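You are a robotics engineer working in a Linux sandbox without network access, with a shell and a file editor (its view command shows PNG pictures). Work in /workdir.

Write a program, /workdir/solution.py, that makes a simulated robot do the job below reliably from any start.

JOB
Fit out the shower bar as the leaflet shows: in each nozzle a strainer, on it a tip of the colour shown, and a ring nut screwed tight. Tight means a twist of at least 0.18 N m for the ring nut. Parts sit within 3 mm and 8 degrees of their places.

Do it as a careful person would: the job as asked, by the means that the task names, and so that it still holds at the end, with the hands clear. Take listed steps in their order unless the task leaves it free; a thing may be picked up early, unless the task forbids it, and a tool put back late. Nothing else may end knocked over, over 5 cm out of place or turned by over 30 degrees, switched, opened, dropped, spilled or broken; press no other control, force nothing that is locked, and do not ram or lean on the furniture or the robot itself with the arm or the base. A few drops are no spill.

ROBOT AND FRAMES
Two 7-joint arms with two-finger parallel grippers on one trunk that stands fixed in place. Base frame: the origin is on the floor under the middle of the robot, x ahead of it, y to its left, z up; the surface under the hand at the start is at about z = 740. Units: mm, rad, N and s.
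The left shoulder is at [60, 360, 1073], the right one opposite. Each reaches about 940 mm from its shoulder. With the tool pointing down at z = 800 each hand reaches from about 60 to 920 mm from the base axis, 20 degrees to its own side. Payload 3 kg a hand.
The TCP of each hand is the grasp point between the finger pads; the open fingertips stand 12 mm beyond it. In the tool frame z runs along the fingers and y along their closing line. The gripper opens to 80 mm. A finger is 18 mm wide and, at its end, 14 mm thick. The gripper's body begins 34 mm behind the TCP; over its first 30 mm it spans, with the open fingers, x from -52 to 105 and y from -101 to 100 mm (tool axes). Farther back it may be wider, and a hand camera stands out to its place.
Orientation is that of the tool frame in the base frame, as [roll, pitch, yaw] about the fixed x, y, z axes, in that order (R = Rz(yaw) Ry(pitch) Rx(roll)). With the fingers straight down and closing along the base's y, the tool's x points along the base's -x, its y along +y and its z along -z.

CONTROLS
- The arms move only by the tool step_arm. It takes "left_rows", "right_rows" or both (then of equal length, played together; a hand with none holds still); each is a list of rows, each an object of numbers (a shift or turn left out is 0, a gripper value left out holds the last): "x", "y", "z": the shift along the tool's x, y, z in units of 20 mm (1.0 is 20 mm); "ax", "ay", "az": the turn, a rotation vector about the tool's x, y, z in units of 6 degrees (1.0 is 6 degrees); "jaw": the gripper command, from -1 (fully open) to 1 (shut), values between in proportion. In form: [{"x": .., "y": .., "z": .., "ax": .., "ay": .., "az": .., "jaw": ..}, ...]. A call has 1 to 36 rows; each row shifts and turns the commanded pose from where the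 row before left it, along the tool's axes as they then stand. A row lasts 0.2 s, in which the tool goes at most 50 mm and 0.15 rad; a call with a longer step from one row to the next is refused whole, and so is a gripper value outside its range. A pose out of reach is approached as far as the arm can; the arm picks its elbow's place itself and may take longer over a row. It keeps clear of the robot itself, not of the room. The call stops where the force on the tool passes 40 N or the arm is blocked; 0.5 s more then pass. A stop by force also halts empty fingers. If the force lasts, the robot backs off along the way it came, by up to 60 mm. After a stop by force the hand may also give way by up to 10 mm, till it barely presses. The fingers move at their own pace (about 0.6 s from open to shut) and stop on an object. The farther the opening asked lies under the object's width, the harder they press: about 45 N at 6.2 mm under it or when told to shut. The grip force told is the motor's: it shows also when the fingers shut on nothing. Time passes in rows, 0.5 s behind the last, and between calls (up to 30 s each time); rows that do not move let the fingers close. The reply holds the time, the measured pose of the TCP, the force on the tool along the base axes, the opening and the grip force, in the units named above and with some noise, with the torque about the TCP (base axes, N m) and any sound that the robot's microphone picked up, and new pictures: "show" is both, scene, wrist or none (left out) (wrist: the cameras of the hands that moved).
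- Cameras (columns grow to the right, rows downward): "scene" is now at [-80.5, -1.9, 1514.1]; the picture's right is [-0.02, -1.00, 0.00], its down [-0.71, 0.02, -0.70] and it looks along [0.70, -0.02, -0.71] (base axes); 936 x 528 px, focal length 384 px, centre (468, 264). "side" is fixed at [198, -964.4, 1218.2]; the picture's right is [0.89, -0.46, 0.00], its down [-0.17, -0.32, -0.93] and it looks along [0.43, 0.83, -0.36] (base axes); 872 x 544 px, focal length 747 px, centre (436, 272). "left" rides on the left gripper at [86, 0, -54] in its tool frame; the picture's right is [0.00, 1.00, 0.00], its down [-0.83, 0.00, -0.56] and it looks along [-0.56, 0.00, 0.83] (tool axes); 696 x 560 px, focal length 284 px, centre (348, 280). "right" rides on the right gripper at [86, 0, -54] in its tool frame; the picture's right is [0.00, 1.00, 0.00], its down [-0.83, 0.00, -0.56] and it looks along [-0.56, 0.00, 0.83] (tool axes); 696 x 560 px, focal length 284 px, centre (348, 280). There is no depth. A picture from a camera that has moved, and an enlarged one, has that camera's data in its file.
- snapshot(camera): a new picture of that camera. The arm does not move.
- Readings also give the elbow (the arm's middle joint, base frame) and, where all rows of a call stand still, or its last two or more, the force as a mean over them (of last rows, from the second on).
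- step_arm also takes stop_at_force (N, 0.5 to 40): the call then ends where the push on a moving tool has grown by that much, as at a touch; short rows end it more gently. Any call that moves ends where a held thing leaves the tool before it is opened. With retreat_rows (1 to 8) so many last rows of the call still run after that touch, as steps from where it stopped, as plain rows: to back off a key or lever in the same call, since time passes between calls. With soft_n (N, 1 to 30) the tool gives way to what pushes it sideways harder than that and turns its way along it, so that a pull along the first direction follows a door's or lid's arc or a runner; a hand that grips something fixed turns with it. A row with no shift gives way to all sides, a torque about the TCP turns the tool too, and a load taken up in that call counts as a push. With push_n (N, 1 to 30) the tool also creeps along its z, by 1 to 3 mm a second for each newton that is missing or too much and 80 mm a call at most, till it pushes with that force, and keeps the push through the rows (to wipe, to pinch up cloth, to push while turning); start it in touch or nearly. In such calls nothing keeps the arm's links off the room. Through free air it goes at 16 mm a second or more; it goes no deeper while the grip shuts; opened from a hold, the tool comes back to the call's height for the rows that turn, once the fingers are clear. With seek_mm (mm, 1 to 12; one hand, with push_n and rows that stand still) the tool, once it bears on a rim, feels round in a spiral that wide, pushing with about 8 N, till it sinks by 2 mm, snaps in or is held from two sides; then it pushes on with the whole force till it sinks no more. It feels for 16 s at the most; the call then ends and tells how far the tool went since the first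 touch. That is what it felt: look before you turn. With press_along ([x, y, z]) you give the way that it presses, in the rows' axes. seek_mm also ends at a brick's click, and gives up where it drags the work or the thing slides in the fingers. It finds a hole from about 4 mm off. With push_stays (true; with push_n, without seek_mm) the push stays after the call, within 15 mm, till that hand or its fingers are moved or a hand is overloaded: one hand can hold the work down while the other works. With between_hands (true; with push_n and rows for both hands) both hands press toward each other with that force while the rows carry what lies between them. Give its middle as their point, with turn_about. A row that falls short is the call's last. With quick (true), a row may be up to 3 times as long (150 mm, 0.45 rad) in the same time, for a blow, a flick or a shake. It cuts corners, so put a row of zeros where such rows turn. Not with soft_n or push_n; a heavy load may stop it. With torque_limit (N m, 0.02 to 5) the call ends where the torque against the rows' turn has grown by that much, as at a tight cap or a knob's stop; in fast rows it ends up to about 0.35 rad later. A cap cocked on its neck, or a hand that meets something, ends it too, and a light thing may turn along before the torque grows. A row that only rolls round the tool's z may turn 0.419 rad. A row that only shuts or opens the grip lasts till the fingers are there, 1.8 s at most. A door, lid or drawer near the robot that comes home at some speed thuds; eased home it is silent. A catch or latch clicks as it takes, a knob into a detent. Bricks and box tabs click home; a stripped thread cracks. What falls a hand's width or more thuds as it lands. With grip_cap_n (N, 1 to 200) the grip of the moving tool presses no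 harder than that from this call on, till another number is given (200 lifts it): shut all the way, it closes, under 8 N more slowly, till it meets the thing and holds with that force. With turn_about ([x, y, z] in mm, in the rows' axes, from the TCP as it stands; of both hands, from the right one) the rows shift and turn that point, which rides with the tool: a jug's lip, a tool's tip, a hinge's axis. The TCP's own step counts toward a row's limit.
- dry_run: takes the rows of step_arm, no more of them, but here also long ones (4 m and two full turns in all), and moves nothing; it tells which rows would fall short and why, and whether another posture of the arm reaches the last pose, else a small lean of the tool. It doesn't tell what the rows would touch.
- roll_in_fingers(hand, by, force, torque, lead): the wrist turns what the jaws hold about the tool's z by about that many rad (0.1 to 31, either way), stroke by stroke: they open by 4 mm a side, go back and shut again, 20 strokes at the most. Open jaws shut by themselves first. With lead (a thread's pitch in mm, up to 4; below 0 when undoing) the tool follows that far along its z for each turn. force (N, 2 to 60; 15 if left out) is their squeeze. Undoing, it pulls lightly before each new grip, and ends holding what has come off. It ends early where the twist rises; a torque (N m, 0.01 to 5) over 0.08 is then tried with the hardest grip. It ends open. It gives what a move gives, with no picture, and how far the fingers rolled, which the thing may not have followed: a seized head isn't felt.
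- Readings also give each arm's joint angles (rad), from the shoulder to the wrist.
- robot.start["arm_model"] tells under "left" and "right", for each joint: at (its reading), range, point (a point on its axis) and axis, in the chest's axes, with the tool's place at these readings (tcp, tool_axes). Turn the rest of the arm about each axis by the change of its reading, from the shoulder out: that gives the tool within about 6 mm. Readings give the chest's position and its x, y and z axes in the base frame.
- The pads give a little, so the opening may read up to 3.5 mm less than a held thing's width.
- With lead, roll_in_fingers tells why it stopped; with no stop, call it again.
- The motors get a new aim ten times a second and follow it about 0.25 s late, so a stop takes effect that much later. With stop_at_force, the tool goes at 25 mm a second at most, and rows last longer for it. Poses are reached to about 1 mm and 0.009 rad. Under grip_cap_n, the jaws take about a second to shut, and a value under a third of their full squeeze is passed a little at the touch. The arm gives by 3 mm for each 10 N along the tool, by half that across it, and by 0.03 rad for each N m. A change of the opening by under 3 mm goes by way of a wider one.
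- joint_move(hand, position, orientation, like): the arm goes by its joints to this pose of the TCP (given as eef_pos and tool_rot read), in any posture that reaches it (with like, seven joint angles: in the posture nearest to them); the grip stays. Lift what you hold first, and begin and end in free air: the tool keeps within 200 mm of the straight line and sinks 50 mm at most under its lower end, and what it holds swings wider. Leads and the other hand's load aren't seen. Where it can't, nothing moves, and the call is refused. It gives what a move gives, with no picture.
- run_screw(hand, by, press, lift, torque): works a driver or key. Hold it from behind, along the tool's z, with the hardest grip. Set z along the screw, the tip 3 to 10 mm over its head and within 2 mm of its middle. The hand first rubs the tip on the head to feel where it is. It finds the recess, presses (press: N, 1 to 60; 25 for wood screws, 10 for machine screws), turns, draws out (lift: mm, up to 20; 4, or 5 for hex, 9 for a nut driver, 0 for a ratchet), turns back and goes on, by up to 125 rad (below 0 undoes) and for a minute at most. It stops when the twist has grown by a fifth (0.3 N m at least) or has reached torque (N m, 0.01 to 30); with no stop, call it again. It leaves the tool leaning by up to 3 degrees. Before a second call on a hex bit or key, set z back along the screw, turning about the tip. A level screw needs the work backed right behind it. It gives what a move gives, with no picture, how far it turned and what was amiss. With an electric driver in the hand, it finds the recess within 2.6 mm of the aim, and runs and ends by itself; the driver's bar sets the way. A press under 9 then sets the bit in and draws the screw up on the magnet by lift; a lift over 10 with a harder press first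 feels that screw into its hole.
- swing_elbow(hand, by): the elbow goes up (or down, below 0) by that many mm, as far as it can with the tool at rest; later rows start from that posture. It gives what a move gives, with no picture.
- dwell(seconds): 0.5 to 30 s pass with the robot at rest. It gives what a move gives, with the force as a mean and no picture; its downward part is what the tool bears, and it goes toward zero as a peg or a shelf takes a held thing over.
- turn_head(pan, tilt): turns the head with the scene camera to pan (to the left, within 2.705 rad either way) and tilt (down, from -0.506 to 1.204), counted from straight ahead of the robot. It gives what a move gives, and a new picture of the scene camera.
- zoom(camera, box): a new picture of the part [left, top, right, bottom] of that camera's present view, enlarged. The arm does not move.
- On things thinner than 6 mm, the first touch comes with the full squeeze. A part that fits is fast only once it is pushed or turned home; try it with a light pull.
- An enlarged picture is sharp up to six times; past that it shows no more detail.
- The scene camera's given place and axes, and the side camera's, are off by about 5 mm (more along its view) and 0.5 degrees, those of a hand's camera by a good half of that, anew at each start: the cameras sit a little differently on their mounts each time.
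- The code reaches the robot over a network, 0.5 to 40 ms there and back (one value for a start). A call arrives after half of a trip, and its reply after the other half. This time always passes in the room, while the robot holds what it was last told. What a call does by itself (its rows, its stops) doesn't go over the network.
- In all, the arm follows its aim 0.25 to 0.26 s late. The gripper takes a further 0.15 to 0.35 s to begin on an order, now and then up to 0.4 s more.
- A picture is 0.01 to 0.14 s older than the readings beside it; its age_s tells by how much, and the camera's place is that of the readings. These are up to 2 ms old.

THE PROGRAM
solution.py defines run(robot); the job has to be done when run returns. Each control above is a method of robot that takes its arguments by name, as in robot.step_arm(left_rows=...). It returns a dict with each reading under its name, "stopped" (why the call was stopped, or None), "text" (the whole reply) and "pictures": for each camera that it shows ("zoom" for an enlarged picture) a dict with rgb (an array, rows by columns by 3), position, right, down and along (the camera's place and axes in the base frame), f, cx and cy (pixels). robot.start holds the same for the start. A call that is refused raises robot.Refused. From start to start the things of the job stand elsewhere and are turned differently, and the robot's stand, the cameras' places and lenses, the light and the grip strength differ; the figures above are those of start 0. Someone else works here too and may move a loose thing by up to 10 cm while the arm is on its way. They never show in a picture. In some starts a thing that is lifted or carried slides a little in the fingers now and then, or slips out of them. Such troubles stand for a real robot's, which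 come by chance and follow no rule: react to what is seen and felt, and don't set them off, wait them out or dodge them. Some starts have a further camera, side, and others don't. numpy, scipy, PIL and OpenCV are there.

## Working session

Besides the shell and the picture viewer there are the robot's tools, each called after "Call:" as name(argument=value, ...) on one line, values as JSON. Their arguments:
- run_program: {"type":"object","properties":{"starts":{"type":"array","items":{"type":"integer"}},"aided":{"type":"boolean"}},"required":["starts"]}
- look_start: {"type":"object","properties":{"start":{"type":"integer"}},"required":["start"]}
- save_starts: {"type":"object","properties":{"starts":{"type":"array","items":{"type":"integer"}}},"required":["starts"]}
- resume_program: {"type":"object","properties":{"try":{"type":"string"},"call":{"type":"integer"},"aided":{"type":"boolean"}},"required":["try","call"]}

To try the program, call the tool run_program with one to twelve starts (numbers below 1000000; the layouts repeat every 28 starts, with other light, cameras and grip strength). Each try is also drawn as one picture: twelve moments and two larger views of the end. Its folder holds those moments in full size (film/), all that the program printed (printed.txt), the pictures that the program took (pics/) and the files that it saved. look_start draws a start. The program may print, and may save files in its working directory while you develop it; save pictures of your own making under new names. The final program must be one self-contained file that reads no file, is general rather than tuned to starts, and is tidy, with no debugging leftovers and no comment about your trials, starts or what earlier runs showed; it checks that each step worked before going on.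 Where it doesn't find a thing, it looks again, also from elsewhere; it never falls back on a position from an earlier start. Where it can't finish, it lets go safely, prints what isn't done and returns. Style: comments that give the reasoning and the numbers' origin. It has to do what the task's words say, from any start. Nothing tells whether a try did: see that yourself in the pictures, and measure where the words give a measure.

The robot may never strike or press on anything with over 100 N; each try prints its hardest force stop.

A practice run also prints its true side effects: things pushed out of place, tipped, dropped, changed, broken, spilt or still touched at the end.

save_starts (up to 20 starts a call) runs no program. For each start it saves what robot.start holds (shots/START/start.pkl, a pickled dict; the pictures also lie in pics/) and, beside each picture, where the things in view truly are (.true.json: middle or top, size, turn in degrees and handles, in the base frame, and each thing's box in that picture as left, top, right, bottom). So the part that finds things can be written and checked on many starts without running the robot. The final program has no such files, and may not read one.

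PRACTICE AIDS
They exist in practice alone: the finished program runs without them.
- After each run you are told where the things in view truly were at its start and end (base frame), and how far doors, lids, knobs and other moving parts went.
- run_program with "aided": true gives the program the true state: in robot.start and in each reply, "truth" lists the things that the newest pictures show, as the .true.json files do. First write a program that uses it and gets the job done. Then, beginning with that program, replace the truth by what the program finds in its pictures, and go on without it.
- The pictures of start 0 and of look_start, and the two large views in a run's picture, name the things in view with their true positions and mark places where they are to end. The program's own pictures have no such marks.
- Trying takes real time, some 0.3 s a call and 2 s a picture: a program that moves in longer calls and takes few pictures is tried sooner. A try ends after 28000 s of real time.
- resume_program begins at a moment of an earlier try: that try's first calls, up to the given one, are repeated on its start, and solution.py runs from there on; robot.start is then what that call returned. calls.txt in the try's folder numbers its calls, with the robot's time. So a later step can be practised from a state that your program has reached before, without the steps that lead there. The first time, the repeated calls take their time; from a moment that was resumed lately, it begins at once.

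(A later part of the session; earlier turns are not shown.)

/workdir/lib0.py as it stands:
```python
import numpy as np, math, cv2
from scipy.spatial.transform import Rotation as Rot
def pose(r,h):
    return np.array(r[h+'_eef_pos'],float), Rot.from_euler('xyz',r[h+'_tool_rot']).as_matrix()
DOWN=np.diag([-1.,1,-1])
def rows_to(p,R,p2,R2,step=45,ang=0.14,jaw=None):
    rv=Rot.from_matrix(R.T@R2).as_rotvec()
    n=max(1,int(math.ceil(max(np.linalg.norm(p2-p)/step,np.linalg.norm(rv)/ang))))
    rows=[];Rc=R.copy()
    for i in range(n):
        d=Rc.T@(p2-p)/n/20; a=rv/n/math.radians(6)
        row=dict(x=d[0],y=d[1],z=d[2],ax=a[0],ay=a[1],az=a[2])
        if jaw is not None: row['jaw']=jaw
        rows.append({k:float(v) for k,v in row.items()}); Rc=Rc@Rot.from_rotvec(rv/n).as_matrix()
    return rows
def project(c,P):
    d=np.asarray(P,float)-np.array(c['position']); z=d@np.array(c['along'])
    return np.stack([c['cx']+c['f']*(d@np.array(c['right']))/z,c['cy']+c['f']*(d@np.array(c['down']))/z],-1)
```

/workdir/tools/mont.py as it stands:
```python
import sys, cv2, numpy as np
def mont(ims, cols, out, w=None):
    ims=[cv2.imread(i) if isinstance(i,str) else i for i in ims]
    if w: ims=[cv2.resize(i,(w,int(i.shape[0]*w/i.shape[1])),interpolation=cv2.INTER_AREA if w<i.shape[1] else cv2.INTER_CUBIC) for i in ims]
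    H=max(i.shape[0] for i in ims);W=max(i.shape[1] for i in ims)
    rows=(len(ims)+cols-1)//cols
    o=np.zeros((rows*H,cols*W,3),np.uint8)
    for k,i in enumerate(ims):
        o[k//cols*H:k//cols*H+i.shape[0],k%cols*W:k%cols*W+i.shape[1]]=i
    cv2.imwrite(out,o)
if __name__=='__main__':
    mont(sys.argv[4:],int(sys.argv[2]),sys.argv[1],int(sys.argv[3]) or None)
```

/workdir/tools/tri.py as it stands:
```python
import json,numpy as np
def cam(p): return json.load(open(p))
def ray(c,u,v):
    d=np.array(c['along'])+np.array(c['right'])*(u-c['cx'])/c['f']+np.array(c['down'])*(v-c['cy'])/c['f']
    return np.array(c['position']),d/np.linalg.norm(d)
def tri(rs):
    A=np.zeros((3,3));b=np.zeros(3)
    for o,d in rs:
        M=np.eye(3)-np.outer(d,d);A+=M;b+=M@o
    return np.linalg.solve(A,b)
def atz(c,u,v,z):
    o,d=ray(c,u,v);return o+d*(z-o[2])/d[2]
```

```bash
cd /workdir; cat > tmp/col.py <<'E'
import sys;sys.path.insert(0,'.');sys.path.insert(0,'tools')
import pickle,json,glob,numpy as np,cv2
from lib0 import *
from tri import *
np.set_printoptions(precision=2,suppress=True,linewidth=150)
W=700;canvas=np.full((W,W*2,3),255,np.uint8)
def put(f,col,r=2):
    cv2.circle(canvas,(int(W/2+f[0]*140),int(W/2-f[1]*140)),r,col,-1)
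    cv2.circle(canvas,(int(W*1.5+f[2]*110+80),int(W/2-f[1]*140)),r,col,-1)
for s in range(14):
    d=pickle.load(open(f'shots/{s}/start.pkl','rb'))
    for cam in ('scene','left','right'):
        c=d['pictures'][cam];im=c['rgb'].astype(np.float32)
        L=np.log(im+8);F=np.stack([L[...,0]-L[...,1],L[...,2]-L[...,1],L[...,1]],-1)
        g=np.stack(np.meshgrid(np.arange(450,850,15.),np.arange(-400,300,15.)),-1).reshape(-1,2)
        uv=project(c,np.c_[g,740+0*g[:,0]]).astype(int);ok=(uv>=0).all(1)&(uv[:,0]<im.shape[1])&(uv[:,1]<im.shape[0]);uv=uv[ok]
        wood=np.median(F[uv[:,1],uv[:,0]],0)
        if cam=='scene':
            m=((F-wood)[...,0]<-.5).astype(np.uint8)
            n,lab,st,ce=cv2.connectedComponentsWithStats(m)
            big=[(st[i,4],atz(c,*ce[i],770)[:2].round()) for i in range(1,n) if st[i,4]>50 and 680<atz(c,*ce[i],770)[0]<900]
            print(s,wood,sorted(big,key=lambda t:-t[0])[:2])
            continue
        for u,v in uv[::25]: put(F[v,u]-wood,(150,200,220),1)
        for t in json.load(open(f'shots/{s}/pics/000_{cam}.true.json'))['things']:
            if 'box' not in t or 'holder' in t['name']: continue
            P=np.array(t['centre']);P[2]=t['foot_top_z'][1]-7
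            u,v=project(c,P).astype(int)
            if not(3<u<690 and 3<v<350):continue
            for du in(-2,0,2):
                for dv in(-2,0,2): put(F[v+dv,u+du]-wood,tuple(int(x) for x in im[v+dv,u+du,::-1]))
for k in (-2,-1,0,1,2):
    cv2.line(canvas,(0,int(W/2-k*140)),(2*W,int(W/2-k*140)),(200,200,200));cv2.line(canvas,(int(W/2+k*140),0),(int(W/2+k*140),W),(200,200,200));cv2.line(canvas,(int(W*1.5+k*110+80),0),(int(W*1.5+k*110+80),W),(200,200,200))
cv2.imwrite('tmp/a.png',canvas)
E
python3 tmp/col.py
```

```text
0 [ 0.16 -0.31  4.74] [(np.int32(141), array([760., 105.])), (np.int32(136), array([ 753., -244.]))]
1 [ 0.22 -0.35  4.93] [(np.int32(160), array([775.,  49.])), (np.int32(146), array([ 773., -308.]))]
2 [ 0.2  -0.37  4.68] [(np.int32(79), array([ 755., -251.]))]
3 [ 0.23 -0.38  5.01] [(np.int32(205), array([769., 311.])), (np.int32(159), array([771., -43.]))]
4 [ 0.27 -0.39  5.  ] [(np.int32(140), array([757., 112.])), (np.int32(115), array([ 760., -240.]))]
5 [ 0.2  -0.33  4.78] [(np.int32(99), array([ 772., -296.]))]
6 [ 0.18 -0.3   4.62] [(np.int32(221), array([743., 153.])), (np.int32(153), array([ 755., -203.]))]
7 [ 0.16 -0.31  4.85] [(np.int32(165), array([ 770., -243.])), (np.int32(155), array([768., 112.]))]
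8 [ 0.25 -0.37  4.72] [(np.int32(76), array([749., 214.]))]
9 [ 0.2  -0.34  4.7 ] [(np.int32(163), array([747.,  46.])), (np.int32(151), array([ 747., -302.]))]
10 [ 0.17 -0.37  4.9 ] [(np.int32(113), array([777., 203.])), (np.int32(99), array([ 778., -157.]))]
11 [ 0.17 -0.31  4.71] [(np.int32(108), array([757., 149.])), (np.int32(96), array([ 763., -203.]))]
12 [ 0.24 -0.34  4.81] [(np.int32(73), array([ 810., -256.])), (np.int32(51), array([784.,  95.]))]
13 [ 0.18 -0.32  4.86] [(np.int32(150), array([ 770., -342.])), (np.int32(117), array([766.,  16.]))]
```

View /workdir/tmp/a.png

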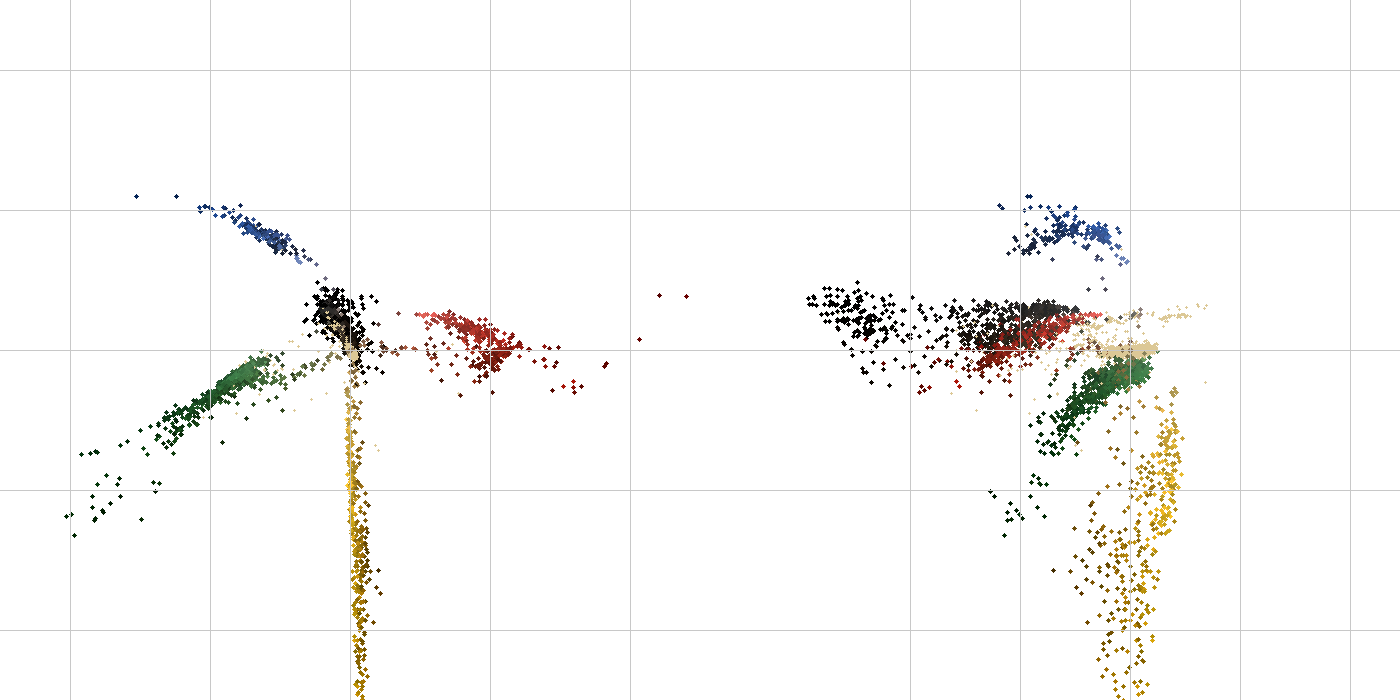

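```bash
cd /workdir; python3 - <<'E'
import cv2,sys
sys.path.insert(0,'tools')
from mont import mont
mont(['shots/12/pics/000_left.png','shots/12/pics/000_right.png'],2,'tmp/a.jpg')
E
cat shots/12/pics/000_left.json shots/12/pics/000_right.json; grep -ho '"name": "leaflet[^}]*' shots/*/pics/*.true.json | head -3
```

```text
{"position": [586.8, 166.3, 1120.0], "right": [0.0002, 1.0, 0.0004], "down": [0.8275, -0.0004, 0.5614], "along": [0.5614, 0.0001, -0.8275], "f": 283.6, "cx": 348.0, "cy": 280.0, "age_s": 0.018}{"position": [460.1, -395.3, 1140.3], "right": [0.0003, 1.0, 0.0006], "down": [0.8276, -0.0007, 0.5614], "along": [0.5614, 0.0003, -0.8276], "f": 283.6, "cx": 348.0, "cy": 280.0, "age_s": 0.03}
```

View /workdir/tmp/a.jpg

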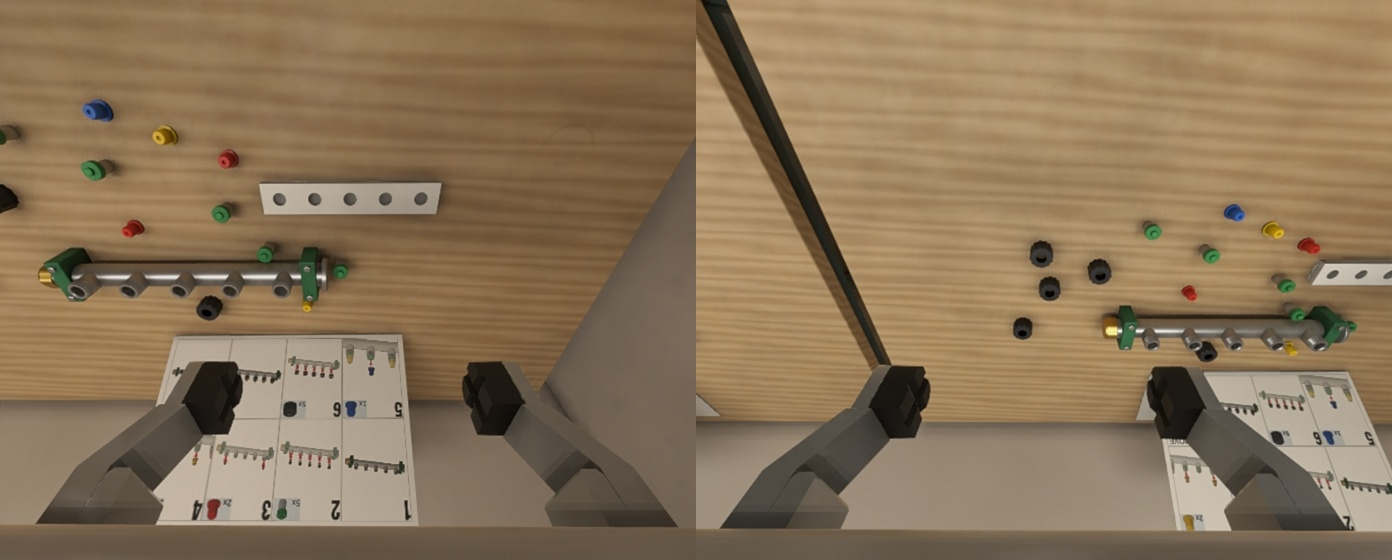

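```bash
cd /workdir; python3 -c "
import sys;sys.path.insert(0,'tools')
from tri import *
np.set_printoptions(precision=1,suppress=True)
a=cam('shots/12/pics/000_left.json');b=cam('shots/12/pics/000_right.json')
for p in [(78,291),(129,290),(180,290),(231,290),(281,290)]: print(atz(a,*p,808))
for p in [(1153,344),(1194,344),(1236,344),(1277,344),(1319,343)]: print(atz(b,p[0]-696,p[1],808))
print(atz(a,176,336,740),atz(a,403,334,740))
"
```

```text
[ 816.4 -202.2  808. ]
[ 814.8 -131.8  808. ]
[814.8 -62.4 808. ]
[814.9   7.  808. ]
[814.9  75.1 808. ]
[ 815. -213.  808.]
[ 815.  -144.4  808. ]
[815.1 -74.1 808. ]
[815.2  -5.4 808. ]
[812.9  63.6 808. ]
[ 970.9 -155.2  740. ] [966.  268.6 740. ]
```

```bash
cd /workdir; cat > tmp/dims.py <<'E'
import sys;sys.path.insert(0,'.');sys.path.insert(0,'tools')
import json,numpy as np,cv2
from lib0 import *
from tri import *
from scipy.optimize import least_squares
np.set_printoptions(precision=2,suppress=True,linewidth=150)
P='runs/003_start0/pics/'
def load(n):
    c={k:np.array(v) for k,v in cam(P+n+'.json').items()};im=cv2.imread(P+n+'.png')[...,::-1].astype(np.float32)
    return c,im
def fix(c):
    R=DOWN;c['position']=c['position']+R@[-2.15,-1.37,.48];D=R@Rot.from_rotvec(np.radians([-.33,0,-.29])).as_matrix()@R.T
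    for k in('right','down','along'):c[k]=D@c[k]
a=np.linspace(0,2*np.pi,64,endpoint=False)
def sd(c,pts,foot,pieces):
    out=[]
    for pc in pieces:
        V=np.concatenate([foot+np.c_[r*np.cos(a),r*np.sin(a),z+0*a] for z,r in pc]);uv=project(c,V)
        h=uv[cv2.convexHull(uv.astype(np.float32),returnPoints=False)[:,0]];e=np.roll(h,-1,0)-h;n=np.c_[e[:,1],-e[:,0]];n/=np.linalg.norm(n,axis=1)[:,None]
        out.append((pts@n.T-(n*h).sum(1)).max(1))
    return np.min(out,0)
def cont(c,im,test,near):
    L=np.log(cv2.GaussianBlur(im,(0,0),1)+8);m=test(L[...,0]-L[...,1],L[...,2]-L[...,1],L[...,1]).astype(np.uint8)
    cs,_=cv2.findContours(m,cv2.RETR_EXTERNAL,cv2.CHAIN_APPROX_NONE);uv=project(c,near)
    return max([k for k in cs if np.linalg.norm(k[:,0].mean(0)-uv)<70],key=len)[:,0]+.5
def fit(views,test,foot,f,x0):
    obs=[]
    for n in views:
        c,im=load(n)
        if n!='017_zoom':fix(c)
        obs.append((c,cont(c,im,test,foot+[0,0,15])))
    def res(x): return np.concatenate([sd(c,p,foot+np.r_[x[2*i:2*i+2],0],f(x[2*len(obs):]))+.5 for i,(c,p) in enumerate(obs)])
    s=least_squares(res,np.r_[np.zeros(2*len(obs)),x0],loss='soft_l1',diff_step=None);print(s.x,np.median(abs(s.fun)))
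fit(['014_zoom','017_zoom'],lambda a,b,l:a>.65,np.array([612,-130,740.]),lambda x:[[(0,x[0]),(x[1],x[0])],[(x[1],x[2]),(x[3],x[2]),(x[4],x[5])]],[10,4,7.3,19,22,5.5])
fit(['011_zoom','017_zoom'],lambda a,b,l:a<-.2,np.array([632,-23,740.]),lambda x:[[(x[0],x[1]),(x[2],x[1])],[(x[2],x[3]),(x[4],x[3])]],[22,11,31,4.5,36])
E
python3 tmp/dims.py; python3 -c "
import sys;sys.path.insert(0,'tools')
from tri import *
c=cam('shots/0/pics/000_scene.json')
for p in [(188,412),(298,184),(668,181),(797,392)]: print(atz(c,*p,740).round())
import cv2,numpy as np
a=cv2.imread('runs/003_start0/pics/017_zoom.png');b=cv2.imread('runs/003_start0/pics/018_zoom.png')
cv2.imwrite('tmp/a.jpg',np.clip(np.hstack([a,b])*1.7,0,255).astype(np.uint8));print(cam('runs/003_start0/pics/017_zoom.json'))
"
```

```text
[ 1.28  0.93 -3.84 -3.82 10.87  4.14  7.86 18.09 21.82  6.36] 0.2885014664997243
[ 0.49  0.32 -4.79 -6.27 22.79 10.51 31.35  4.24 36.08] 0.4136764595950222
[270. 566. 740.]
[1101.  580.  740.]
[1091. -750.  740.]
[ 285. -712.  740.]
{'position': [198.0, -964.4, 1218.2], 'right': [0.8869, -0.462, 0.0], 'down': [-0.1663, -0.3192, -0.933], 'along': [0.4311, 0.8274, -0.3599], 'f': 4065.4, 'cx': 631.8, 'cy': -97.9, 'age_s': 0.028}
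```

View /workdir/tmp/a.jpg

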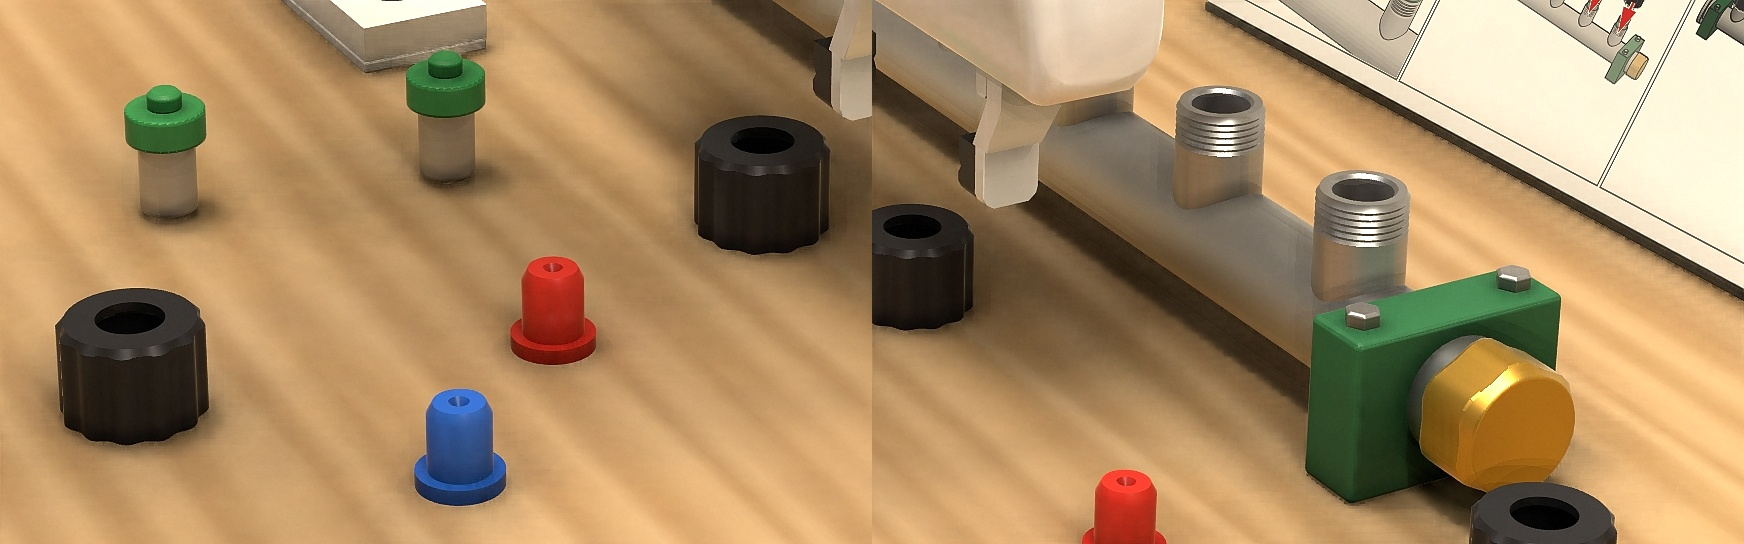

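```bash
cd /workdir; mkdir -p src exp; cat > src/10_base.py <<'E'
import math

import cv2
import numpy as np
from scipy.ndimage import map_coordinates
from scipy.optimize import least_squares
from scipy.spatial.transform import Rotation

UP = np.array([0.0, 0.0, 1.0])
DOWN = np.diag([-1.0, 1.0, -1.0])        # fingers down, hand camera towards the robot
DEG = math.pi / 180

BENCH_Z = 740.0
NOZZLE_HEIGHT = 68.3
NOZZLE_PITCH = 70.0
RIM_RADII = (9.52, 11.92)

OUTLINE = {
    'strainer': [[(23.0, 10.6), (31.3, 10.6)], [(31.3, 4.25), (36.0, 4.25)]],
    'tip': [[(0.0, 10.8), (4.1, 10.8)], [(4.1, 7.85), (18.1, 7.85), (21.9, 6.35)]],
    'nut': [[(0.0, 18.2), (24.0, 18.2), (25.5, 16.6)]],
}
KIND = {'green': 'strainer', 'red': 'tip', 'yellow': 'tip', 'blue': 'tip', 'black': 'nut'}
HEIGHT = {'strainer': 36.0, 'tip': 22.0, 'nut': 25.5}


def unit(v):
    return v / np.linalg.norm(v)


def turn(rotvec):
    return Rotation.from_rotvec(rotvec).as_matrix()


def heading(angle):
    return np.array([math.cos(angle), math.sin(angle), 0.0])


def tool_axes(yaw, lean):
    """Tool frame with a level closing line. Lean > 0 lowers the camera's side of the hand."""
    return turn(yaw * UP) @ turn([0.0, -lean, 0.0]) @ DOWN


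def circle(centre, axis, radius, n=48):
    u = unit(np.cross(axis, [0.0, 1.0, 0.0] if abs(axis[1]) < 0.9 else [1.0, 0.0, 0.0]))
    a = np.linspace(0, 2 * math.pi, n, endpoint=False)[:, None]
    return centre + radius * (np.cos(a) * u + np.sin(a) * np.cross(axis, u))
E
cat > src/20_vision.py <<'E'


class View:
    """A picture with its camera. Pixel (0, 0) spans 0..1, so its middle is at 0.5."""

    def __init__(self, picture, wood=None, mount=None):
        self.rgb = picture['rgb']
        self.f = float(picture['f'])
        self.centre = np.array([picture['cx'], picture['cy']], float)
        self.told_origin = np.array(picture['position'], float)
        self.told_axes = np.stack([picture['right'], picture['down'], picture['along']], 1)
        self.wood = wood
        self._tint = None
        self.remount(np.zeros(6) if mount is None else mount)

    def remount(self, mount):
        """Correct the told place by a shift (mm) and a turn (rad) in the camera's own axes."""
        self.origin = self.told_origin + self.told_axes @ mount[:3]
        self.axes = self.told_axes @ turn(mount[3:])

    def project(self, points):
        d = (np.asarray(points, float) - self.origin) @ self.axes
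        return self.centre + self.f * d[..., :2] / np.maximum(d[..., 2:], 1.0)

    def on_level(self, pixels, z):
        q = (np.asarray(pixels, float) - self.centre) / self.f
        d = np.concatenate([q, np.ones_like(q[..., :1])], -1) @ self.axes.T
        return self.origin + d * (z - self.origin[2]) / np.minimum(d[..., 2:], -1e-3)

    def scale(self, point):
        """Pixels to the mm at that point."""
        return self.f / max((point - self.origin) @ self.axes[:, 2], 1.0)

    def shows(self, pixels, margin=0):
        size = np.array(self.rgb.shape[1::-1])
        return ((pixels >= margin) & (pixels < size - margin)).all(-1)

    def sample(self, image, points):
        uv = self.project(points) - 0.5
        at = [uv[..., 1], uv[..., 0]]
        return np.stack([map_coordinates(image[..., k], at, order=1, mode='nearest')
                         for k in range(image.shape[2])], -1)

    def tint(self):
        """log(R/G), log(B/G) and log G, less the bench's: free of colour cast and exposure."""
        if self._tint is None:
            log = np.log(cv2.GaussianBlur(self.rgb.astype(np.float32), (0, 0), 0.8) + 8)
            self._tint = np.dstack([log[..., 0] - log[..., 1], log[..., 2] - log[..., 1], log[..., 1]])
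            if self.wood is not None:
                self._tint -= self.wood
        return self._tint

    def mask(self, colour):
        red, blue, light = cv2.split(self.tint())
        found = {
            'green': lambda: (red < -0.4) & (blue < 0.2),
            'red': lambda: red > 0.45,
            'blue': lambda: (red < -0.3) & (blue > 0.55),
            'yellow': lambda: (blue < -0.4) & (abs(red) < 0.35),
            'black': lambda: (light - 2 * blue < -1.15) & (light < -0.35) & (abs(red + 0.1) < 0.3),
        }[colour]()
        return found.astype(np.uint8)


def bench_tint(picture):
    """The wood fills most of the bench's near half, so the median there is its tint."""
    view = View(picture)
    x, y = np.meshgrid(np.arange(450, 800, 10.0), np.arange(-450, 400, 10.0))
    points = np.stack([x, y, np.full_like(x, BENCH_Z)], -1).reshape(-1, 3)
    return np.median(view.sample(view.tint(), points[view.shows(view.project(points))]), 0)


def find_rim(view, guess, span):
    """Middle of the nozzle rim within span mm of the guess, and pixels on its two edges."""
    image = cv2.GaussianBlur(view.rgb.astype(np.float32), (0, 0), max(0.6, 0.12 * view.scale(guess)))
    step = 0.2
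    g = np.arange(-span - 13, span + 13 + step / 2, step)
    x, y = np.meshgrid(g, g)
    flat = np.log(view.sample(image, guess + np.stack([x, y, 0 * x], -1)) + 8)
    flat = cv2.GaussianBlur(flat, (0, 0), 1.2)
    gy, gx = np.gradient(flat, axis=(0, 1))
    # Edge directions as doubled angles, so that dark-to-light and light-to-dark count alike;
    # their strength is levelled off, or the glints on the pipe would outvote the rim.
    power = (gx * gx + gy * gy).sum(-1) + 0.012 ** 2
    fields = ((gx * gx - gy * gy).sum(-1) / power, 2 * (gx * gy).sum(-1) / power)
    k = np.arange(-13, 13 + step / 2, step)
    kx, ky = np.meshgrid(k, k)
    ring = sum(np.exp(-((np.hypot(kx, ky) - r) / 0.3) ** 2) for r in RIM_RADII)
    angle = 2 * np.arctan2(ky, kx)
    votes = sum(cv2.matchTemplate(field.astype(np.float32), (ring * wave / ring.sum()).astype(np.float32),
                                  cv2.TM_CCORR) for field, wave in zip(fields, (np.cos(angle), np.sin(angle))))
    row, col = np.unravel_index(votes.argmax(), votes.shape)
    centre = guess + [col * step - span, row * step - span, 0.0]
    spokes = circle(np.zeros(3), UP, 1.0, 72)[:, None]
    edges = []
    for radius in RIM_RADII:
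        points = centre + spokes * (radius + np.arange(-0.55, 0.56, 0.05))[:, None]
        slope = np.linalg.norm(np.gradient(view.sample(image, points), axis=1), axis=-1)
        edges.append(view.project(points[np.arange(len(points)), slope.argmax(1)]))
    return centre, edges, float(votes.max())


def outline_distance(view, pixels, kind, foot, axis):
    """Signed distance (px) of the pixels from the outline of a part that is posed so."""
    ring = circle(np.zeros(3), axis, 1.0)
    distances = []
    for piece in OUTLINE[kind]:
        uv = view.project(np.concatenate([foot + z * axis + r * ring for z, r in piece]))
        hull = uv[cv2.convexHull(uv.astype(np.float32), returnPoints=False)[:, 0]]
        side = np.roll(hull, -1, 0) - hull
        normal = side[:, ::-1] * [1, -1] / (np.linalg.norm(side, axis=1, keepdims=True) + 1e-9)
        distances.append((pixels @ normal.T - (normal * hull).sum(1)).max(1))
    return np.min(distances, 0)
E
cat > exp/e1.py <<'E'


np.set_printoptions(precision=2,suppress=True,linewidth=170)
class XArm:
    def __init__(s,robot,side):
        s.robot=robot;s.side=side;s.note(robot.start)
    def note(s,r):
        s.r=r;s.p=np.array(r[s.side+'_eef_pos'],float);s.R=Rotation.from_euler('xyz',r[s.side+'_tool_rot']).as_matrix();s.w=r[s.side+'_gripper_width'];s.F=np.array(r[s.side+'_wrist_force']);s.M=np.array(r[s.side+'_moment'])
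        return r
    def step(s,rows,**k):
        return s.note(s.robot.step_arm(**{s.side+'_rows':rows},**k))
    def rows(s,d,rv,step=40,ang=.14):
        n=max(1,int(math.ceil(max(np.linalg.norm(d)/step,np.linalg.norm(rv)/ang))));R=s.R.copy();out=[]
        for i in range(n):
            out.append(dict(zip(('x','y','z','ax','ay','az'),map(float,np.r_[R.T@d/n/20,R.T@rv/n/(6*DEG)]))));R=turn(rv/n)@R
        return out
    def go(s,p,yaw=0,lean=0,step=40,jaw=None,**k):
        rows=s.rows(np.array(p)-s.p,Rotation.from_matrix(tool_axes(yaw,lean)@s.R.T).as_rotvec(),step)
        if jaw is not None: rows[0]['jaw']=1-jaw/40
        return s.step(rows+[{}],**k)
    def settle(s,p,yaw=0,lean=0):
        for i in range(5):
            d=np.array(p)-s.p;rv=Rotation.from_matrix(tool_axes(yaw,lean)@s.R.T).as_rotvec()
            d=np.where(abs(d)>.55,np.round(d),0);rv=np.where(abs(rv)>.0055,np.round(rv/.009)*.009,0)
            if not d.any() and not rv.any():break
            s.step(s.rows(d,rv))
        print('  settle',i,s.p-p,Rotation.from_matrix(tool_axes(yaw,lean)@s.R.T).as_rotvec()*1e3)
    def down(s,dz,step=10,**k):
        return s.step(s.rows(np.array([0,0,-dz*1.]),np.zeros(3),step),**k)
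    def jaw(s,w,**k): return s.step([{'jaw':1-w/40}],**k)
    def log(s,t): print(t,'p',s.p,'w',s.w,'g',s.r[s.side+'_grip_force'],'F',s.F,'M',s.M,s.r['stopped'],[l for l in s.r['text'].split('\n') if not l.startswith(('left','right','chest','head','t:'))])
def truth(robot,near):
    r=robot.snapshot(camera='right')
    for t in r.get('truth',[]):
        if np.linalg.norm(np.array(t['centre'][:2])-near[:2])<25: print('   truth',t['name'],t['centre'],t['tilt'],t['yaw'],t['foot_top_z'])
def run(robot):
    A=XArm(robot,'right');L=XArm(robot,'left');L.go([450,400,1050])
    b=np.array([.25,.65,-.75])
    N=np.array([770.75,-139,808.4])-b
    def pick(P,z,w):
        P=np.array([P[0],P[1],z])-b
        A.go([P[0],P[1],860],jaw=w);A.go(P+[0,0,35]);A.settle(P+[0,0,35]);A.down(35);A.log('at part')
        A.jaw(0,grip_cap_n=20);A.log('shut');A.down(-30);A.log('lifted');truth(robot,P)
        robot.zoom(camera='right',box=[248,330,448,490])
        A.go([P[0],P[1],880])
    def place(z0,n,dz):
        A.go([N[0],N[1],880]);A.go([N[0],N[1],z0]);A.settle([N[0],N[1],z0]);truth(robot,N)
        robot.zoom(camera='right',box=[223,290,473,490])
        for i in range(n):
            A.down(dz,1,stop_at_force=4);A.log('down')
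            if A.r['stopped']:break
        truth(robot,N)
    pick([632.3,-22.8],773,45);place(848,10,4)
    A.jaw(35);A.log('open');A.down(-40);truth(robot,N)
    pick([612.4,-129.6],760,45);place(848,10,2)
    A.jaw(35);A.log('open');A.down(-40);truth(robot,N)
    pick([694,-93],762,60);place(866,16,3)
    for i in range(3):
        A.note(robot.roll_in_fingers(hand='right',by=20,force=20,torque=.3,lead=2));A.log('roll');truth(robot,N)
    A.down(-40);truth(robot,N)
E
cat src/10_base.py src/20_vision.py exp/e1.py > solution.py
```

```text
(no output)
```

Call:
run_program(starts=[0], aided=true)

```text
start 0: the program ran to its end; ended at 195 s after 90 calls; force stops 0; side effects: none; picture: runs/006_start0/film.png
truly, at the start (base frame, mm): nozzle strainer middle [534.0, 267.0, 758.0], turned 77.0 degrees; nozzle tip middle [669.0, -251.0, 751.0], turned 43.0 degrees; nozzle strainer middle [805.0, 192.0, 758.0], turned 105.0 degrees; nozzle tip middle [822.0, -215.0, 751.0], turned 76.0 degrees; nozzle strainer middle [721.0, 179.0, 758.0], turned 11.0 degrees; nozzle tip middle [561.0, -183.0, 751.0], turned 93.0 degrees; nozzle strainer middle [632.0, -23.0, 758.0], turned -17.0 degrees; nozzle tip middle [583.0, -389.0, 751.0], turned -26.0 degrees; nozzle strainer middle [555.0, -9.0, 758.0], turned -176.0 degrees; nozzle tip middle [612.0, -130.0, 751.0], turned 180.0 degrees; ring nut middle [745.0, -536.0, 753.0], turned 43.0 degrees; ring nut middle [505.0, -113.0, 753.0], turned -178.0 degrees; ring nut middle [694.0, -93.0, 753.0], turned 174.0 degrees; ring nut middle [750.0, -319.0, 753.0], turned 160.0 degrees; ring nut middle [662.0, -372.0, 753.0], turned -31.0 degrees; strainer holder middle [660.0, 165.0, 747.0],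 turned -90.0 degrees
truly, at the end (base frame, mm): nozzle strainer middle [534.0, 267.0, 758.0], turned 77.0 degrees; nozzle tip middle [669.0, -251.0, 751.0], turned 43.0 degrees; nozzle strainer middle [805.0, 192.0, 758.0], turned 105.0 degrees; nozzle tip middle [822.0, -215.0, 751.0], turned 76.0 degrees; nozzle strainer middle [721.0, 179.0, 758.0], turned 11.0 degrees; nozzle tip middle [561.0, -183.0, 751.0], turned 93.0 degrees; nozzle strainer middle [771.0, -140.0, 804.0], turned -18.0 degrees; nozzle tip middle [583.0, -389.0, 751.0], turned -26.0 degrees; nozzle strainer middle [555.0, -9.0, 758.0], turned -176.0 degrees; nozzle tip middle [771.0, -140.0, 828.0], turned 178.0 degrees; ring nut middle [745.0, -536.0, 753.0], turned 43.0 degrees; ring nut middle [505.0, -113.0, 753.0], turned -178.0 degrees; ring nut middle [770.0, -140.0, 812.0], turned 71.0 degrees; ring nut middle [750.0, -319.0, 753.0], turned 160.0 degrees; ring nut middle [662.0, -372.0, 753.0], turned -31.0 degrees; leaflet middle [1007.0, -137.0, 873.0], turned -88.0 degrees

down p [ 771.3 -139.8  838.1] w 35.6 g 18.4 F [ 0.6 -0.7 -0.4] M [0.   0.   0.01] None []
down p [ 771.  -139.8  834.6] w 35.6 g 17.4 F [-0.2  0.1  0.1] M [ 0.02  0.01 -0.03] None []
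down p [ 770.9 -139.8  832.2] w 35.6 g 18.1 F [-0.3  0.3 -0.9] M [-0.01 -0.03  0.03] None []
down p [ 770.8 -139.7  830.9] w 35.6 g 18.4 F [-0.8  0.2  2.2] M [0.03 0.07 0.  ] None []
down p [ 771.2 -139.1  828.4] w 35.7 g 17.0 F [ 1.   2.5 -0.7] M [ 0.09 -0.02 -0.01] stopped in row 3 (right hand): the force on the tool changed by as much as was asked; the commanded pose now lies on the row's line, as far along as the tool got ["stopped in row 3 (right hand): the force on the tool changed by as much as was asked; the commanded pose now lies on the row's line, as far along as the tool got"]
   truth nozzle strainer [771.0, -139.0, 804.0] 0 -18.0 [786.0, 822.0]
   truth nozzle tip [771.0, -139.0, 828.0] 1 179.0 [817.0, 839.0]
   truth ring nut [771.0, -139.0, 817.0] 6 -179.0 [802.0, 832.0]
roll p [ 769.8 -140.5  824.2] w 54.0 g 0.1 F [ 0.6 -0.2 -0.1] M [ 0.    0.03 -0.02] the twist at the wrist rose to the torque asked for ['fingers rolled: 14.207', 'strokes: 8', 'stopped: the twist at the wrist rose to the torque asked for']
   truth nozzle strainer [771.0, -140.0, 804.0] 0 -17.0 [786.0, 822.0]
   truth nozzle tip [771.0, -140.0, 828.0] 0 179.0 [817.0, 839.0]
   truth ring nut [770.0, -140.0, 812.0] 0 74.0 [799.0, 824.0]
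roll p [ 769.4 -141.3  825.3] w 54.1 g 0.0 F [-0.1 -0.1 -0.4] M [ 0.01 -0.02 -0.02] the twist at the wrist rose to the torque asked for ['fingers rolled: 3.037', 'strokes: 4', 'stopped: the twist at the wrist rose to the torque asked for']
   truth nozzle strainer [771.0, -140.0, 804.0] 0 -18.0 [786.0, 822.0]
   truth nozzle tip [771.0, -140.0, 828.0] 0 178.0 [817.0, 839.0]
   truth ring nut [770.0, -140.0, 812.0] 0 71.0 [799.0, 824.0]
roll p [ 769.4 -141.2  825.3] w 54.9 g 0.1 F [-0.5  0.6 -0.3] M [0.04 0.03 0.01] the twist at the wrist rose to the torque asked for ['fingers rolled: 0.017', 'strokes: 2', 'stopped: the twist at the wrist rose to the torque asked for']
   truth nozzle strainer [771.0, -140.0, 804.0] 0 -18.0 [786.0, 822.0]
   truth nozzle tip [771.0, -140.0, 828.0] 0 178.0 [817.0, 839.0]
   truth ring nut [770.0, -140.0, 812.0] 0 71.0 [799.0, 824.0]
   truth nozzle strainer [771.0, -140.0, 804.0] 0 -18.0 [786.0, 822.0]
   truth nozzle tip [771.0, -140.0, 828.0] 0 178.0 [817.0, 839.0]
   truth ring nut [770.0, -140.0, 812.0] 0 71.0 [799.0, 824.0]
```

```bash
cd /workdir; d=$(ls -d runs/* | tail -1); cut -c1-330 $d/printed.txt; ls $d/pics/*zoom.png
```

```text
  settle 2 [-0.15  0.35 -0.35] [ 0.41  0.   -1.59]
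at part p [632.4 -23.8 773.2] w 44.9 g 0.1 F [ 0.9 -0.6  0.3] M [ 0.04 -0.06  0.03] None []
shut p [632.6 -23.9 772.9] w 21.0 g 16.0 F [0.2 0.4 0.1] M [-0.02  0.01  0.  ] None []
lifted p [633.9 -23.1 802.4] w 21.0 g 16.5 F [-0.4  0.9 -1. ] M [0.04 0.02 0.  ] None []
   truth nozzle strainer [633.0, -23.0, 788.0] 0 -17.0 [770.0, 806.0]
  settle 2 [ 0.2   0.45 -0.4 ] [-2.59  0.    1.59]
   truth nozzle strainer [770.0, -139.0, 833.0] 0 -17.0 [815.0, 851.0]
down p [ 770.8 -140.4  843.6] w 21.0 g 16.3 F [-1.3  0.7 -1.1] M [ 0.02  0.03 -0.01] None []
down p [ 770.9 -139.9  839. ] w 21.0 g 16.3 F [-1.1 -0.3 -0.8] M [-0.01 -0.06  0.05] None []
down p [ 770.9 -139.8  835.5] w 21.0 g 17.0 F [ 0.9 -0.2  0.1] M [ 0.01 -0.03  0.02] None []
down p [ 770.9 -140.   830.4] w 21.0 g 16.3 F [ 0.5  0.6 -0.3] M [-0.01 -0.01 -0.01] None []
down p [ 771.1 -139.7  826.9] w 21.0 g 16.3 F [-0.3 -0.7  0.1] M [ 0.    0.   -0.01] None []
down p [ 771.2 -139.7  823. ] w 21.0 g 16.2 F [-0.7  0.9 -0.3] M [-0.01 -0.02  0.01] None []
down p [ 771.1 -139.9  820.2] w 21.0 g 16.9 F [-0.2  0.3  2.3] M [-0.04  0.02  0.01] None []
down p [ 771.  -139.9  820.2] w 21.0 g 16.3 F [0.2 0.7 0.3] M [-0.03  0.   -0.06] stopped in row 3 (right hand): the force on the tool changed by as much as was asked; the commanded pose now lies on the row's line, as far along as the tool got ["stopped in row 3 (right hand): the force on the tool changed by as much as was asked
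   truth nozzle strainer [771.0, -140.0, 805.0] 0 -17.0 [787.0, 823.0]
open p [ 771.  -140.   820.1] w 35.2 g 0.2 F [0.  0.3 0.7] M [ 0.    0.   -0.01] None []
   truth nozzle strainer [771.0, -140.0, 804.0] 0 -17.0 [786.0, 822.0]
  settle 3 [-0.45  0.05  0.05] [-3.58 -5.01 -3.58]
at part p [ 610.3 -130.3  759.8] w 45.0 g 0.1 F [0.3 0.7 0.2] M [0.01 0.01 0.01] None []
shut p [ 610.3 -130.3  759.7] w 15.3 g 17.6 F [-0.4 -0.4 -0.8] M [-0.01 -0.02  0.01] None []
lifted p [ 611.5 -129.6  790.8] w 15.3 g 17.9 F [ 0.9 -0.6 -1. ] M [ 0.01 -0.04  0.01] None []
   truth nozzle tip [613.0, -130.0, 782.0] 0 180.0 [771.0, 793.0]
  settle 0 [-0.3  -0.05  0.5 ] [-0.41 -2.    3.59]
   truth nozzle strainer [771.0, -140.0, 804.0] 0 -17.0 [786.0, 822.0]
   truth nozzle tip [772.0, -140.0, 840.0] 0 179.0 [829.0, 851.0]
down p [ 769.2 -139.5  846.1] w 15.3 g 17.3 F [ 0.7 -0.3 -1.2] M [ 0.03 -0.02  0.  ] None []
down p [ 769.5 -139.5  844. ] w 15.3 g 17.5 F [-0.1  0.8  0.3] M [-0.02  0.   -0.02] None []
down p [ 769.7 -139.8  842.7] w 15.3 g 17.4 F [-0.3 -0.3  0.1] M [-0.01  0.    0.03] None []
down p [ 770.  -139.8  840.3] w 15.3 g 18.0 F [ 0.   0.5 -0.4] M [0.05 0.01 0.03] None []
down p [ 770.  -139.7  840.1] w 15.3 g 17.9 F [-1.2 -0.4  3.7] M [0.01 0.07 0.  ] None []
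down p [ 769.8 -139.6  839.9] w 15.3 g 18.0 F [-0.1  0.7  0.1] M [ 0.02  0.   -0.04] stopped in row 2 (right hand): the force on the tool changed by as much as was asked; the commanded pose now lies on the row's line, as far along as the tool got ["stopped in row 2 (right hand): the force on the tool changed by as much as was as
   truth nozzle strainer [771.0, -140.0, 804.0] 0 -18.0 [786.0, 822.0]
   truth nozzle tip [772.0, -140.0, 831.0] 1 179.0 [820.0, 842.0]
open p [ 769.8 -139.6  839.9] w 35.3 g 0.1 F [0.5 0.3 0.1] M [ 0.01  0.04 -0.01] None []
   truth nozzle strainer [771.0, -140.0, 804.0] 0 -18.0 [786.0, 822.0]
   truth nozzle tip [771.0, -140.0, 828.0] 0 179.0 [817.0, 839.0]
  settle 1 [-0.25  0.25  0.45] [1.6 4.  3.6]
at part p [691.7 -93.5 763.7] w 59.9 g 0.1 F [ 0.  -1.   0.7] M [-0.02  0.01 -0.01] None []
shut p [692.1 -93.8 763.7] w 35.6 g 17.9 F [ 0.2 -0.3  0.3] M [-0.01  0.02  0.  ] None []
lifted p [692.4 -94.4 794.1] w 35.6 g 18.1 F [-0.8 -0.4  0.2] M [-0.02 -0.02 -0.02] None []
   truth ring nut [694.0, -94.0, 783.0] 0 174.0 [771.0, 796.0]
  settle 1 [-0.3  -0.55  0.  ] [-1.59  0.    3.59]
   truth nozzle strainer [771.0, -140.0, 804.0] 0 -18.0 [786.0, 822.0]
   truth nozzle tip [771.0, -140.0, 828.0] 0 179.0 [817.0, 839.0]
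   truth ring nut [772.0, -140.0, 855.0] 1 174.0 [842.0, 868.0]
down p [ 770.9 -139.9  862.3] w 35.6 g 18.5 F [ 1.1 -1.  -0.6] M [ 0.05  0.   -0.04] None []
down p [ 770.9 -140.1  859.4] w 35.6 g 18.4 F [-0.4 -0.3  0. ] M [ 0.    0.01 -0.01] None []
down p [ 771.8 -140.4  856.5] w 35.6 g 18.2 F [-0.1  0.   0.3] M [ 0.03 -0.02  0.01] None []
down p [ 770.9 -140.2  853.9] w 35.6 g 18.2 F [ 0.7 -0.7 -0.3] M [-0.02  0.05 -0.01] None []
down p [ 771.8 -139.6  850.5] w 35.6 g 18.4 F [ 0.1  0.9 -0.7] M [-0.03 -0.02 -0.07] None []
down p [ 771.7 -140.7  846.5] w 35.6 g 17.8 F [-0.1  0.7  0. ] M [0.01 0.   0.02] None []
down p [ 771.  -140.1  843.8] w 35.6 g 18.1 F [ 0.1 -0.5 -0.5] M [ 0.02 -0.03 -0.02] None []
down p [ 771.2 -140.4  840.9] w 35.6 g 18.3 F [-0.4  0.2  0.5] M [ 0.02 -0.01  0.02] None []
down p [ 771.3 -139.8  838.1] w 35.6 g 18.4 F [ 0.6 -0.7 -0.4] M [0.   0.   0.01] None []
down p [ 771.  -139.8  834.6] w 35.6 g 17.4 F [-0.2  0.1  0.1] M [ 0.02  0.01 -0.03] None []
down p [ 770.9 -139.8  832.2] w 35.6 g 18.1 F [-0.3  0.3 -0.9] M [-0.01 -0.03  0.03] None []
down p [ 770.8 -139.7  830.9] w 35.6 g 18.4 F [-0.8  0.2  2.2] M [0.03 0.07 0.  ] None []
down p [ 771.2 -139.1  828.4] w 35.7 g 17.0 F [ 1.   2.5 -0.7] M [ 0.09 -0.02 -0.01] stopped in row 3 (right hand): the force on the tool changed by as much as was asked; the commanded pose now lies on the row's line, as far along as the tool got ["stopped in row 3 (right hand): the force on the tool changed by as much as was as
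   truth nozzle strainer [771.0, -139.0, 804.0] 0 -18.0 [786.0, 822.0]
   truth nozzle tip [771.0, -139.0, 828.0] 1 179.0 [817.0, 839.0]
   truth ring nut [771.0, -139.0, 817.0] 6 -179.0 [802.0, 832.0]
roll p [ 769.8 -140.5  824.2] w 54.0 g 0.1 F [ 0.6 -0.2 -0.1] M [ 0.    0.03 -0.02] the twist at the wrist rose to the torque asked for ['fingers rolled: 14.207', 'strokes: 8', 'stopped: the twist at the wrist rose to the torque asked for']
   truth nozzle strainer [771.0, -140.0, 804.0] 0 -17.0 [786.0, 822.0]
   truth nozzle tip [771.0, -140.0, 828.0] 0 179.0 [817.0, 839.0]
   truth ring nut [770.0, -140.0, 812.0] 0 74.0 [799.0, 824.0]
roll p [ 769.4 -141.3  825.3] w 54.1 g 0.0 F [-0.1 -0.1 -0.4] M [ 0.01 -0.02 -0.02] the twist at the wrist rose to the torque asked for ['fingers rolled: 3.037', 'strokes: 4', 'stopped: the twist at the wrist rose to the torque asked for']
   truth nozzle strainer [771.0, -140.0, 804.0] 0 -18.0 [786.0, 822.0]
   truth nozzle tip [771.0, -140.0, 828.0] 0 178.0 [817.0, 839.0]
   truth ring nut [770.0, -140.0, 812.0] 0 71.0 [799.0, 824.0]
roll p [ 769.4 -141.2  825.3] w 54.9 g 0.1 F [-0.5  0.6 -0.3] M [0.04 0.03 0.01] the twist at the wrist rose to the torque asked for ['fingers rolled: 0.017', 'strokes: 2', 'stopped: the twist at the wrist rose to the torque asked for']
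   truth nozzle strainer [771.0, -140.0, 804.0] 0 -18.0 [786.0, 822.0]
   truth nozzle tip [771.0, -140.0, 828.0] 0 178.0 [817.0, 839.0]
   truth ring nut [770.0, -140.0, 812.0] 0 71.0 [799.0, 824.0]
   truth nozzle strainer [771.0, -140.0, 804.0] 0 -18.0 [786.0, 822.0]
   truth nozzle tip [771.0, -140.0, 828.0] 0 178.0 [817.0, 839.0]
   truth ring nut [770.0, -140.0, 812.0] 0 71.0 [799.0, 824.0]
runs/006_start0/pics/012_zoom.png
runs/006_start0/pics/020_zoom.png
runs/006_start0/pics/046_zoom.png
runs/006_start0/pics/052_zoom.png
runs/006_start0/pics/072_zoom.png
runs/006_start0/pics/079_zoom.png
```

```bash
cd /workdir; d=runs/006_start0; tail -32 $d/calls.txt | tr '\n' ';'; ls -l --time-style=full-iso $d/pics/*.png | awk '{print $7,$9}' | cut -c1-8,34- | tr '\n' ' '; cd $d/pics; python3 /workdir/tools/mont.py /workdir/tmp/a.jpg 4 480 0{12,20,46,52,72,79}_zoom.png $(ls *_right.png | tail -5 | head -1) $(ls *_right.png | tail -1)
```

```text
59 57.4 s step_arm;60 58.6 s step_arm;61 58.6 s snapshot;62 58.6 s zoom;63 59.9 s step_arm;64 61.2 s step_arm;65 62.1 s step_arm;66 62.8 s step_arm;67 62.8 s snapshot;68 62.9 s zoom;69 64.0 s step_arm;70 65.1 s step_arm;71 66.2 s step_arm;72 67.3 s step_arm;73 68.4 s step_arm;74 69.5 s step_arm;75 70.6 s step_arm;76 71.7 s step_arm;77 72.8 s step_arm;78 73.9 s step_arm;79 75.0 s step_arm;80 76.1 s step_arm;81 77.5 s step_arm;82 77.5 s snapshot;83 150.6 s roll_in_fingers;84 150.6 s snapshot;85 180.1 s roll_in_fingers;86 180.1 s snapshot;87 193.6 s roll_in_fingers;88 193.6 s snapshot;89 194.9 s step_arm;90 194.9 s snapshot;00:00:000/pics/000_left.png 00:00:000/pics/000_right.png 00:00:000/pics/000_scene.png 00:00:000/pics/000_side.png 00:00:000/pics/011_right.png 00:00:000/pics/012_zoom.png 00:00:000/pics/019_right.png 00:00:000/pics/020_zoom.png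 00:00:000/pics/031_right.png 00:00:000/pics/034_right.png 00:00:000/pics/045_right.png 00:00:000/pics/046_zoom.png 00:00:000/pics/051_right.png 00:00:000/pics/052_zoom.png 00:00:000/pics/060_right.png 00:00:000/pics/063_right.png 00:00:000/pics/071_right.png 00:00:000/pics/072_zoom.png 00:00:000/pics/078_right.png 00:00:000/pics/079_zoom.png 00:00:000/pics/096_right.png 00:00:000/pics/099_right.png 00:00:000/pics/102_right.png 00:00:000/pics/105_right.png 00:00:000/pics/107_right.png 
```

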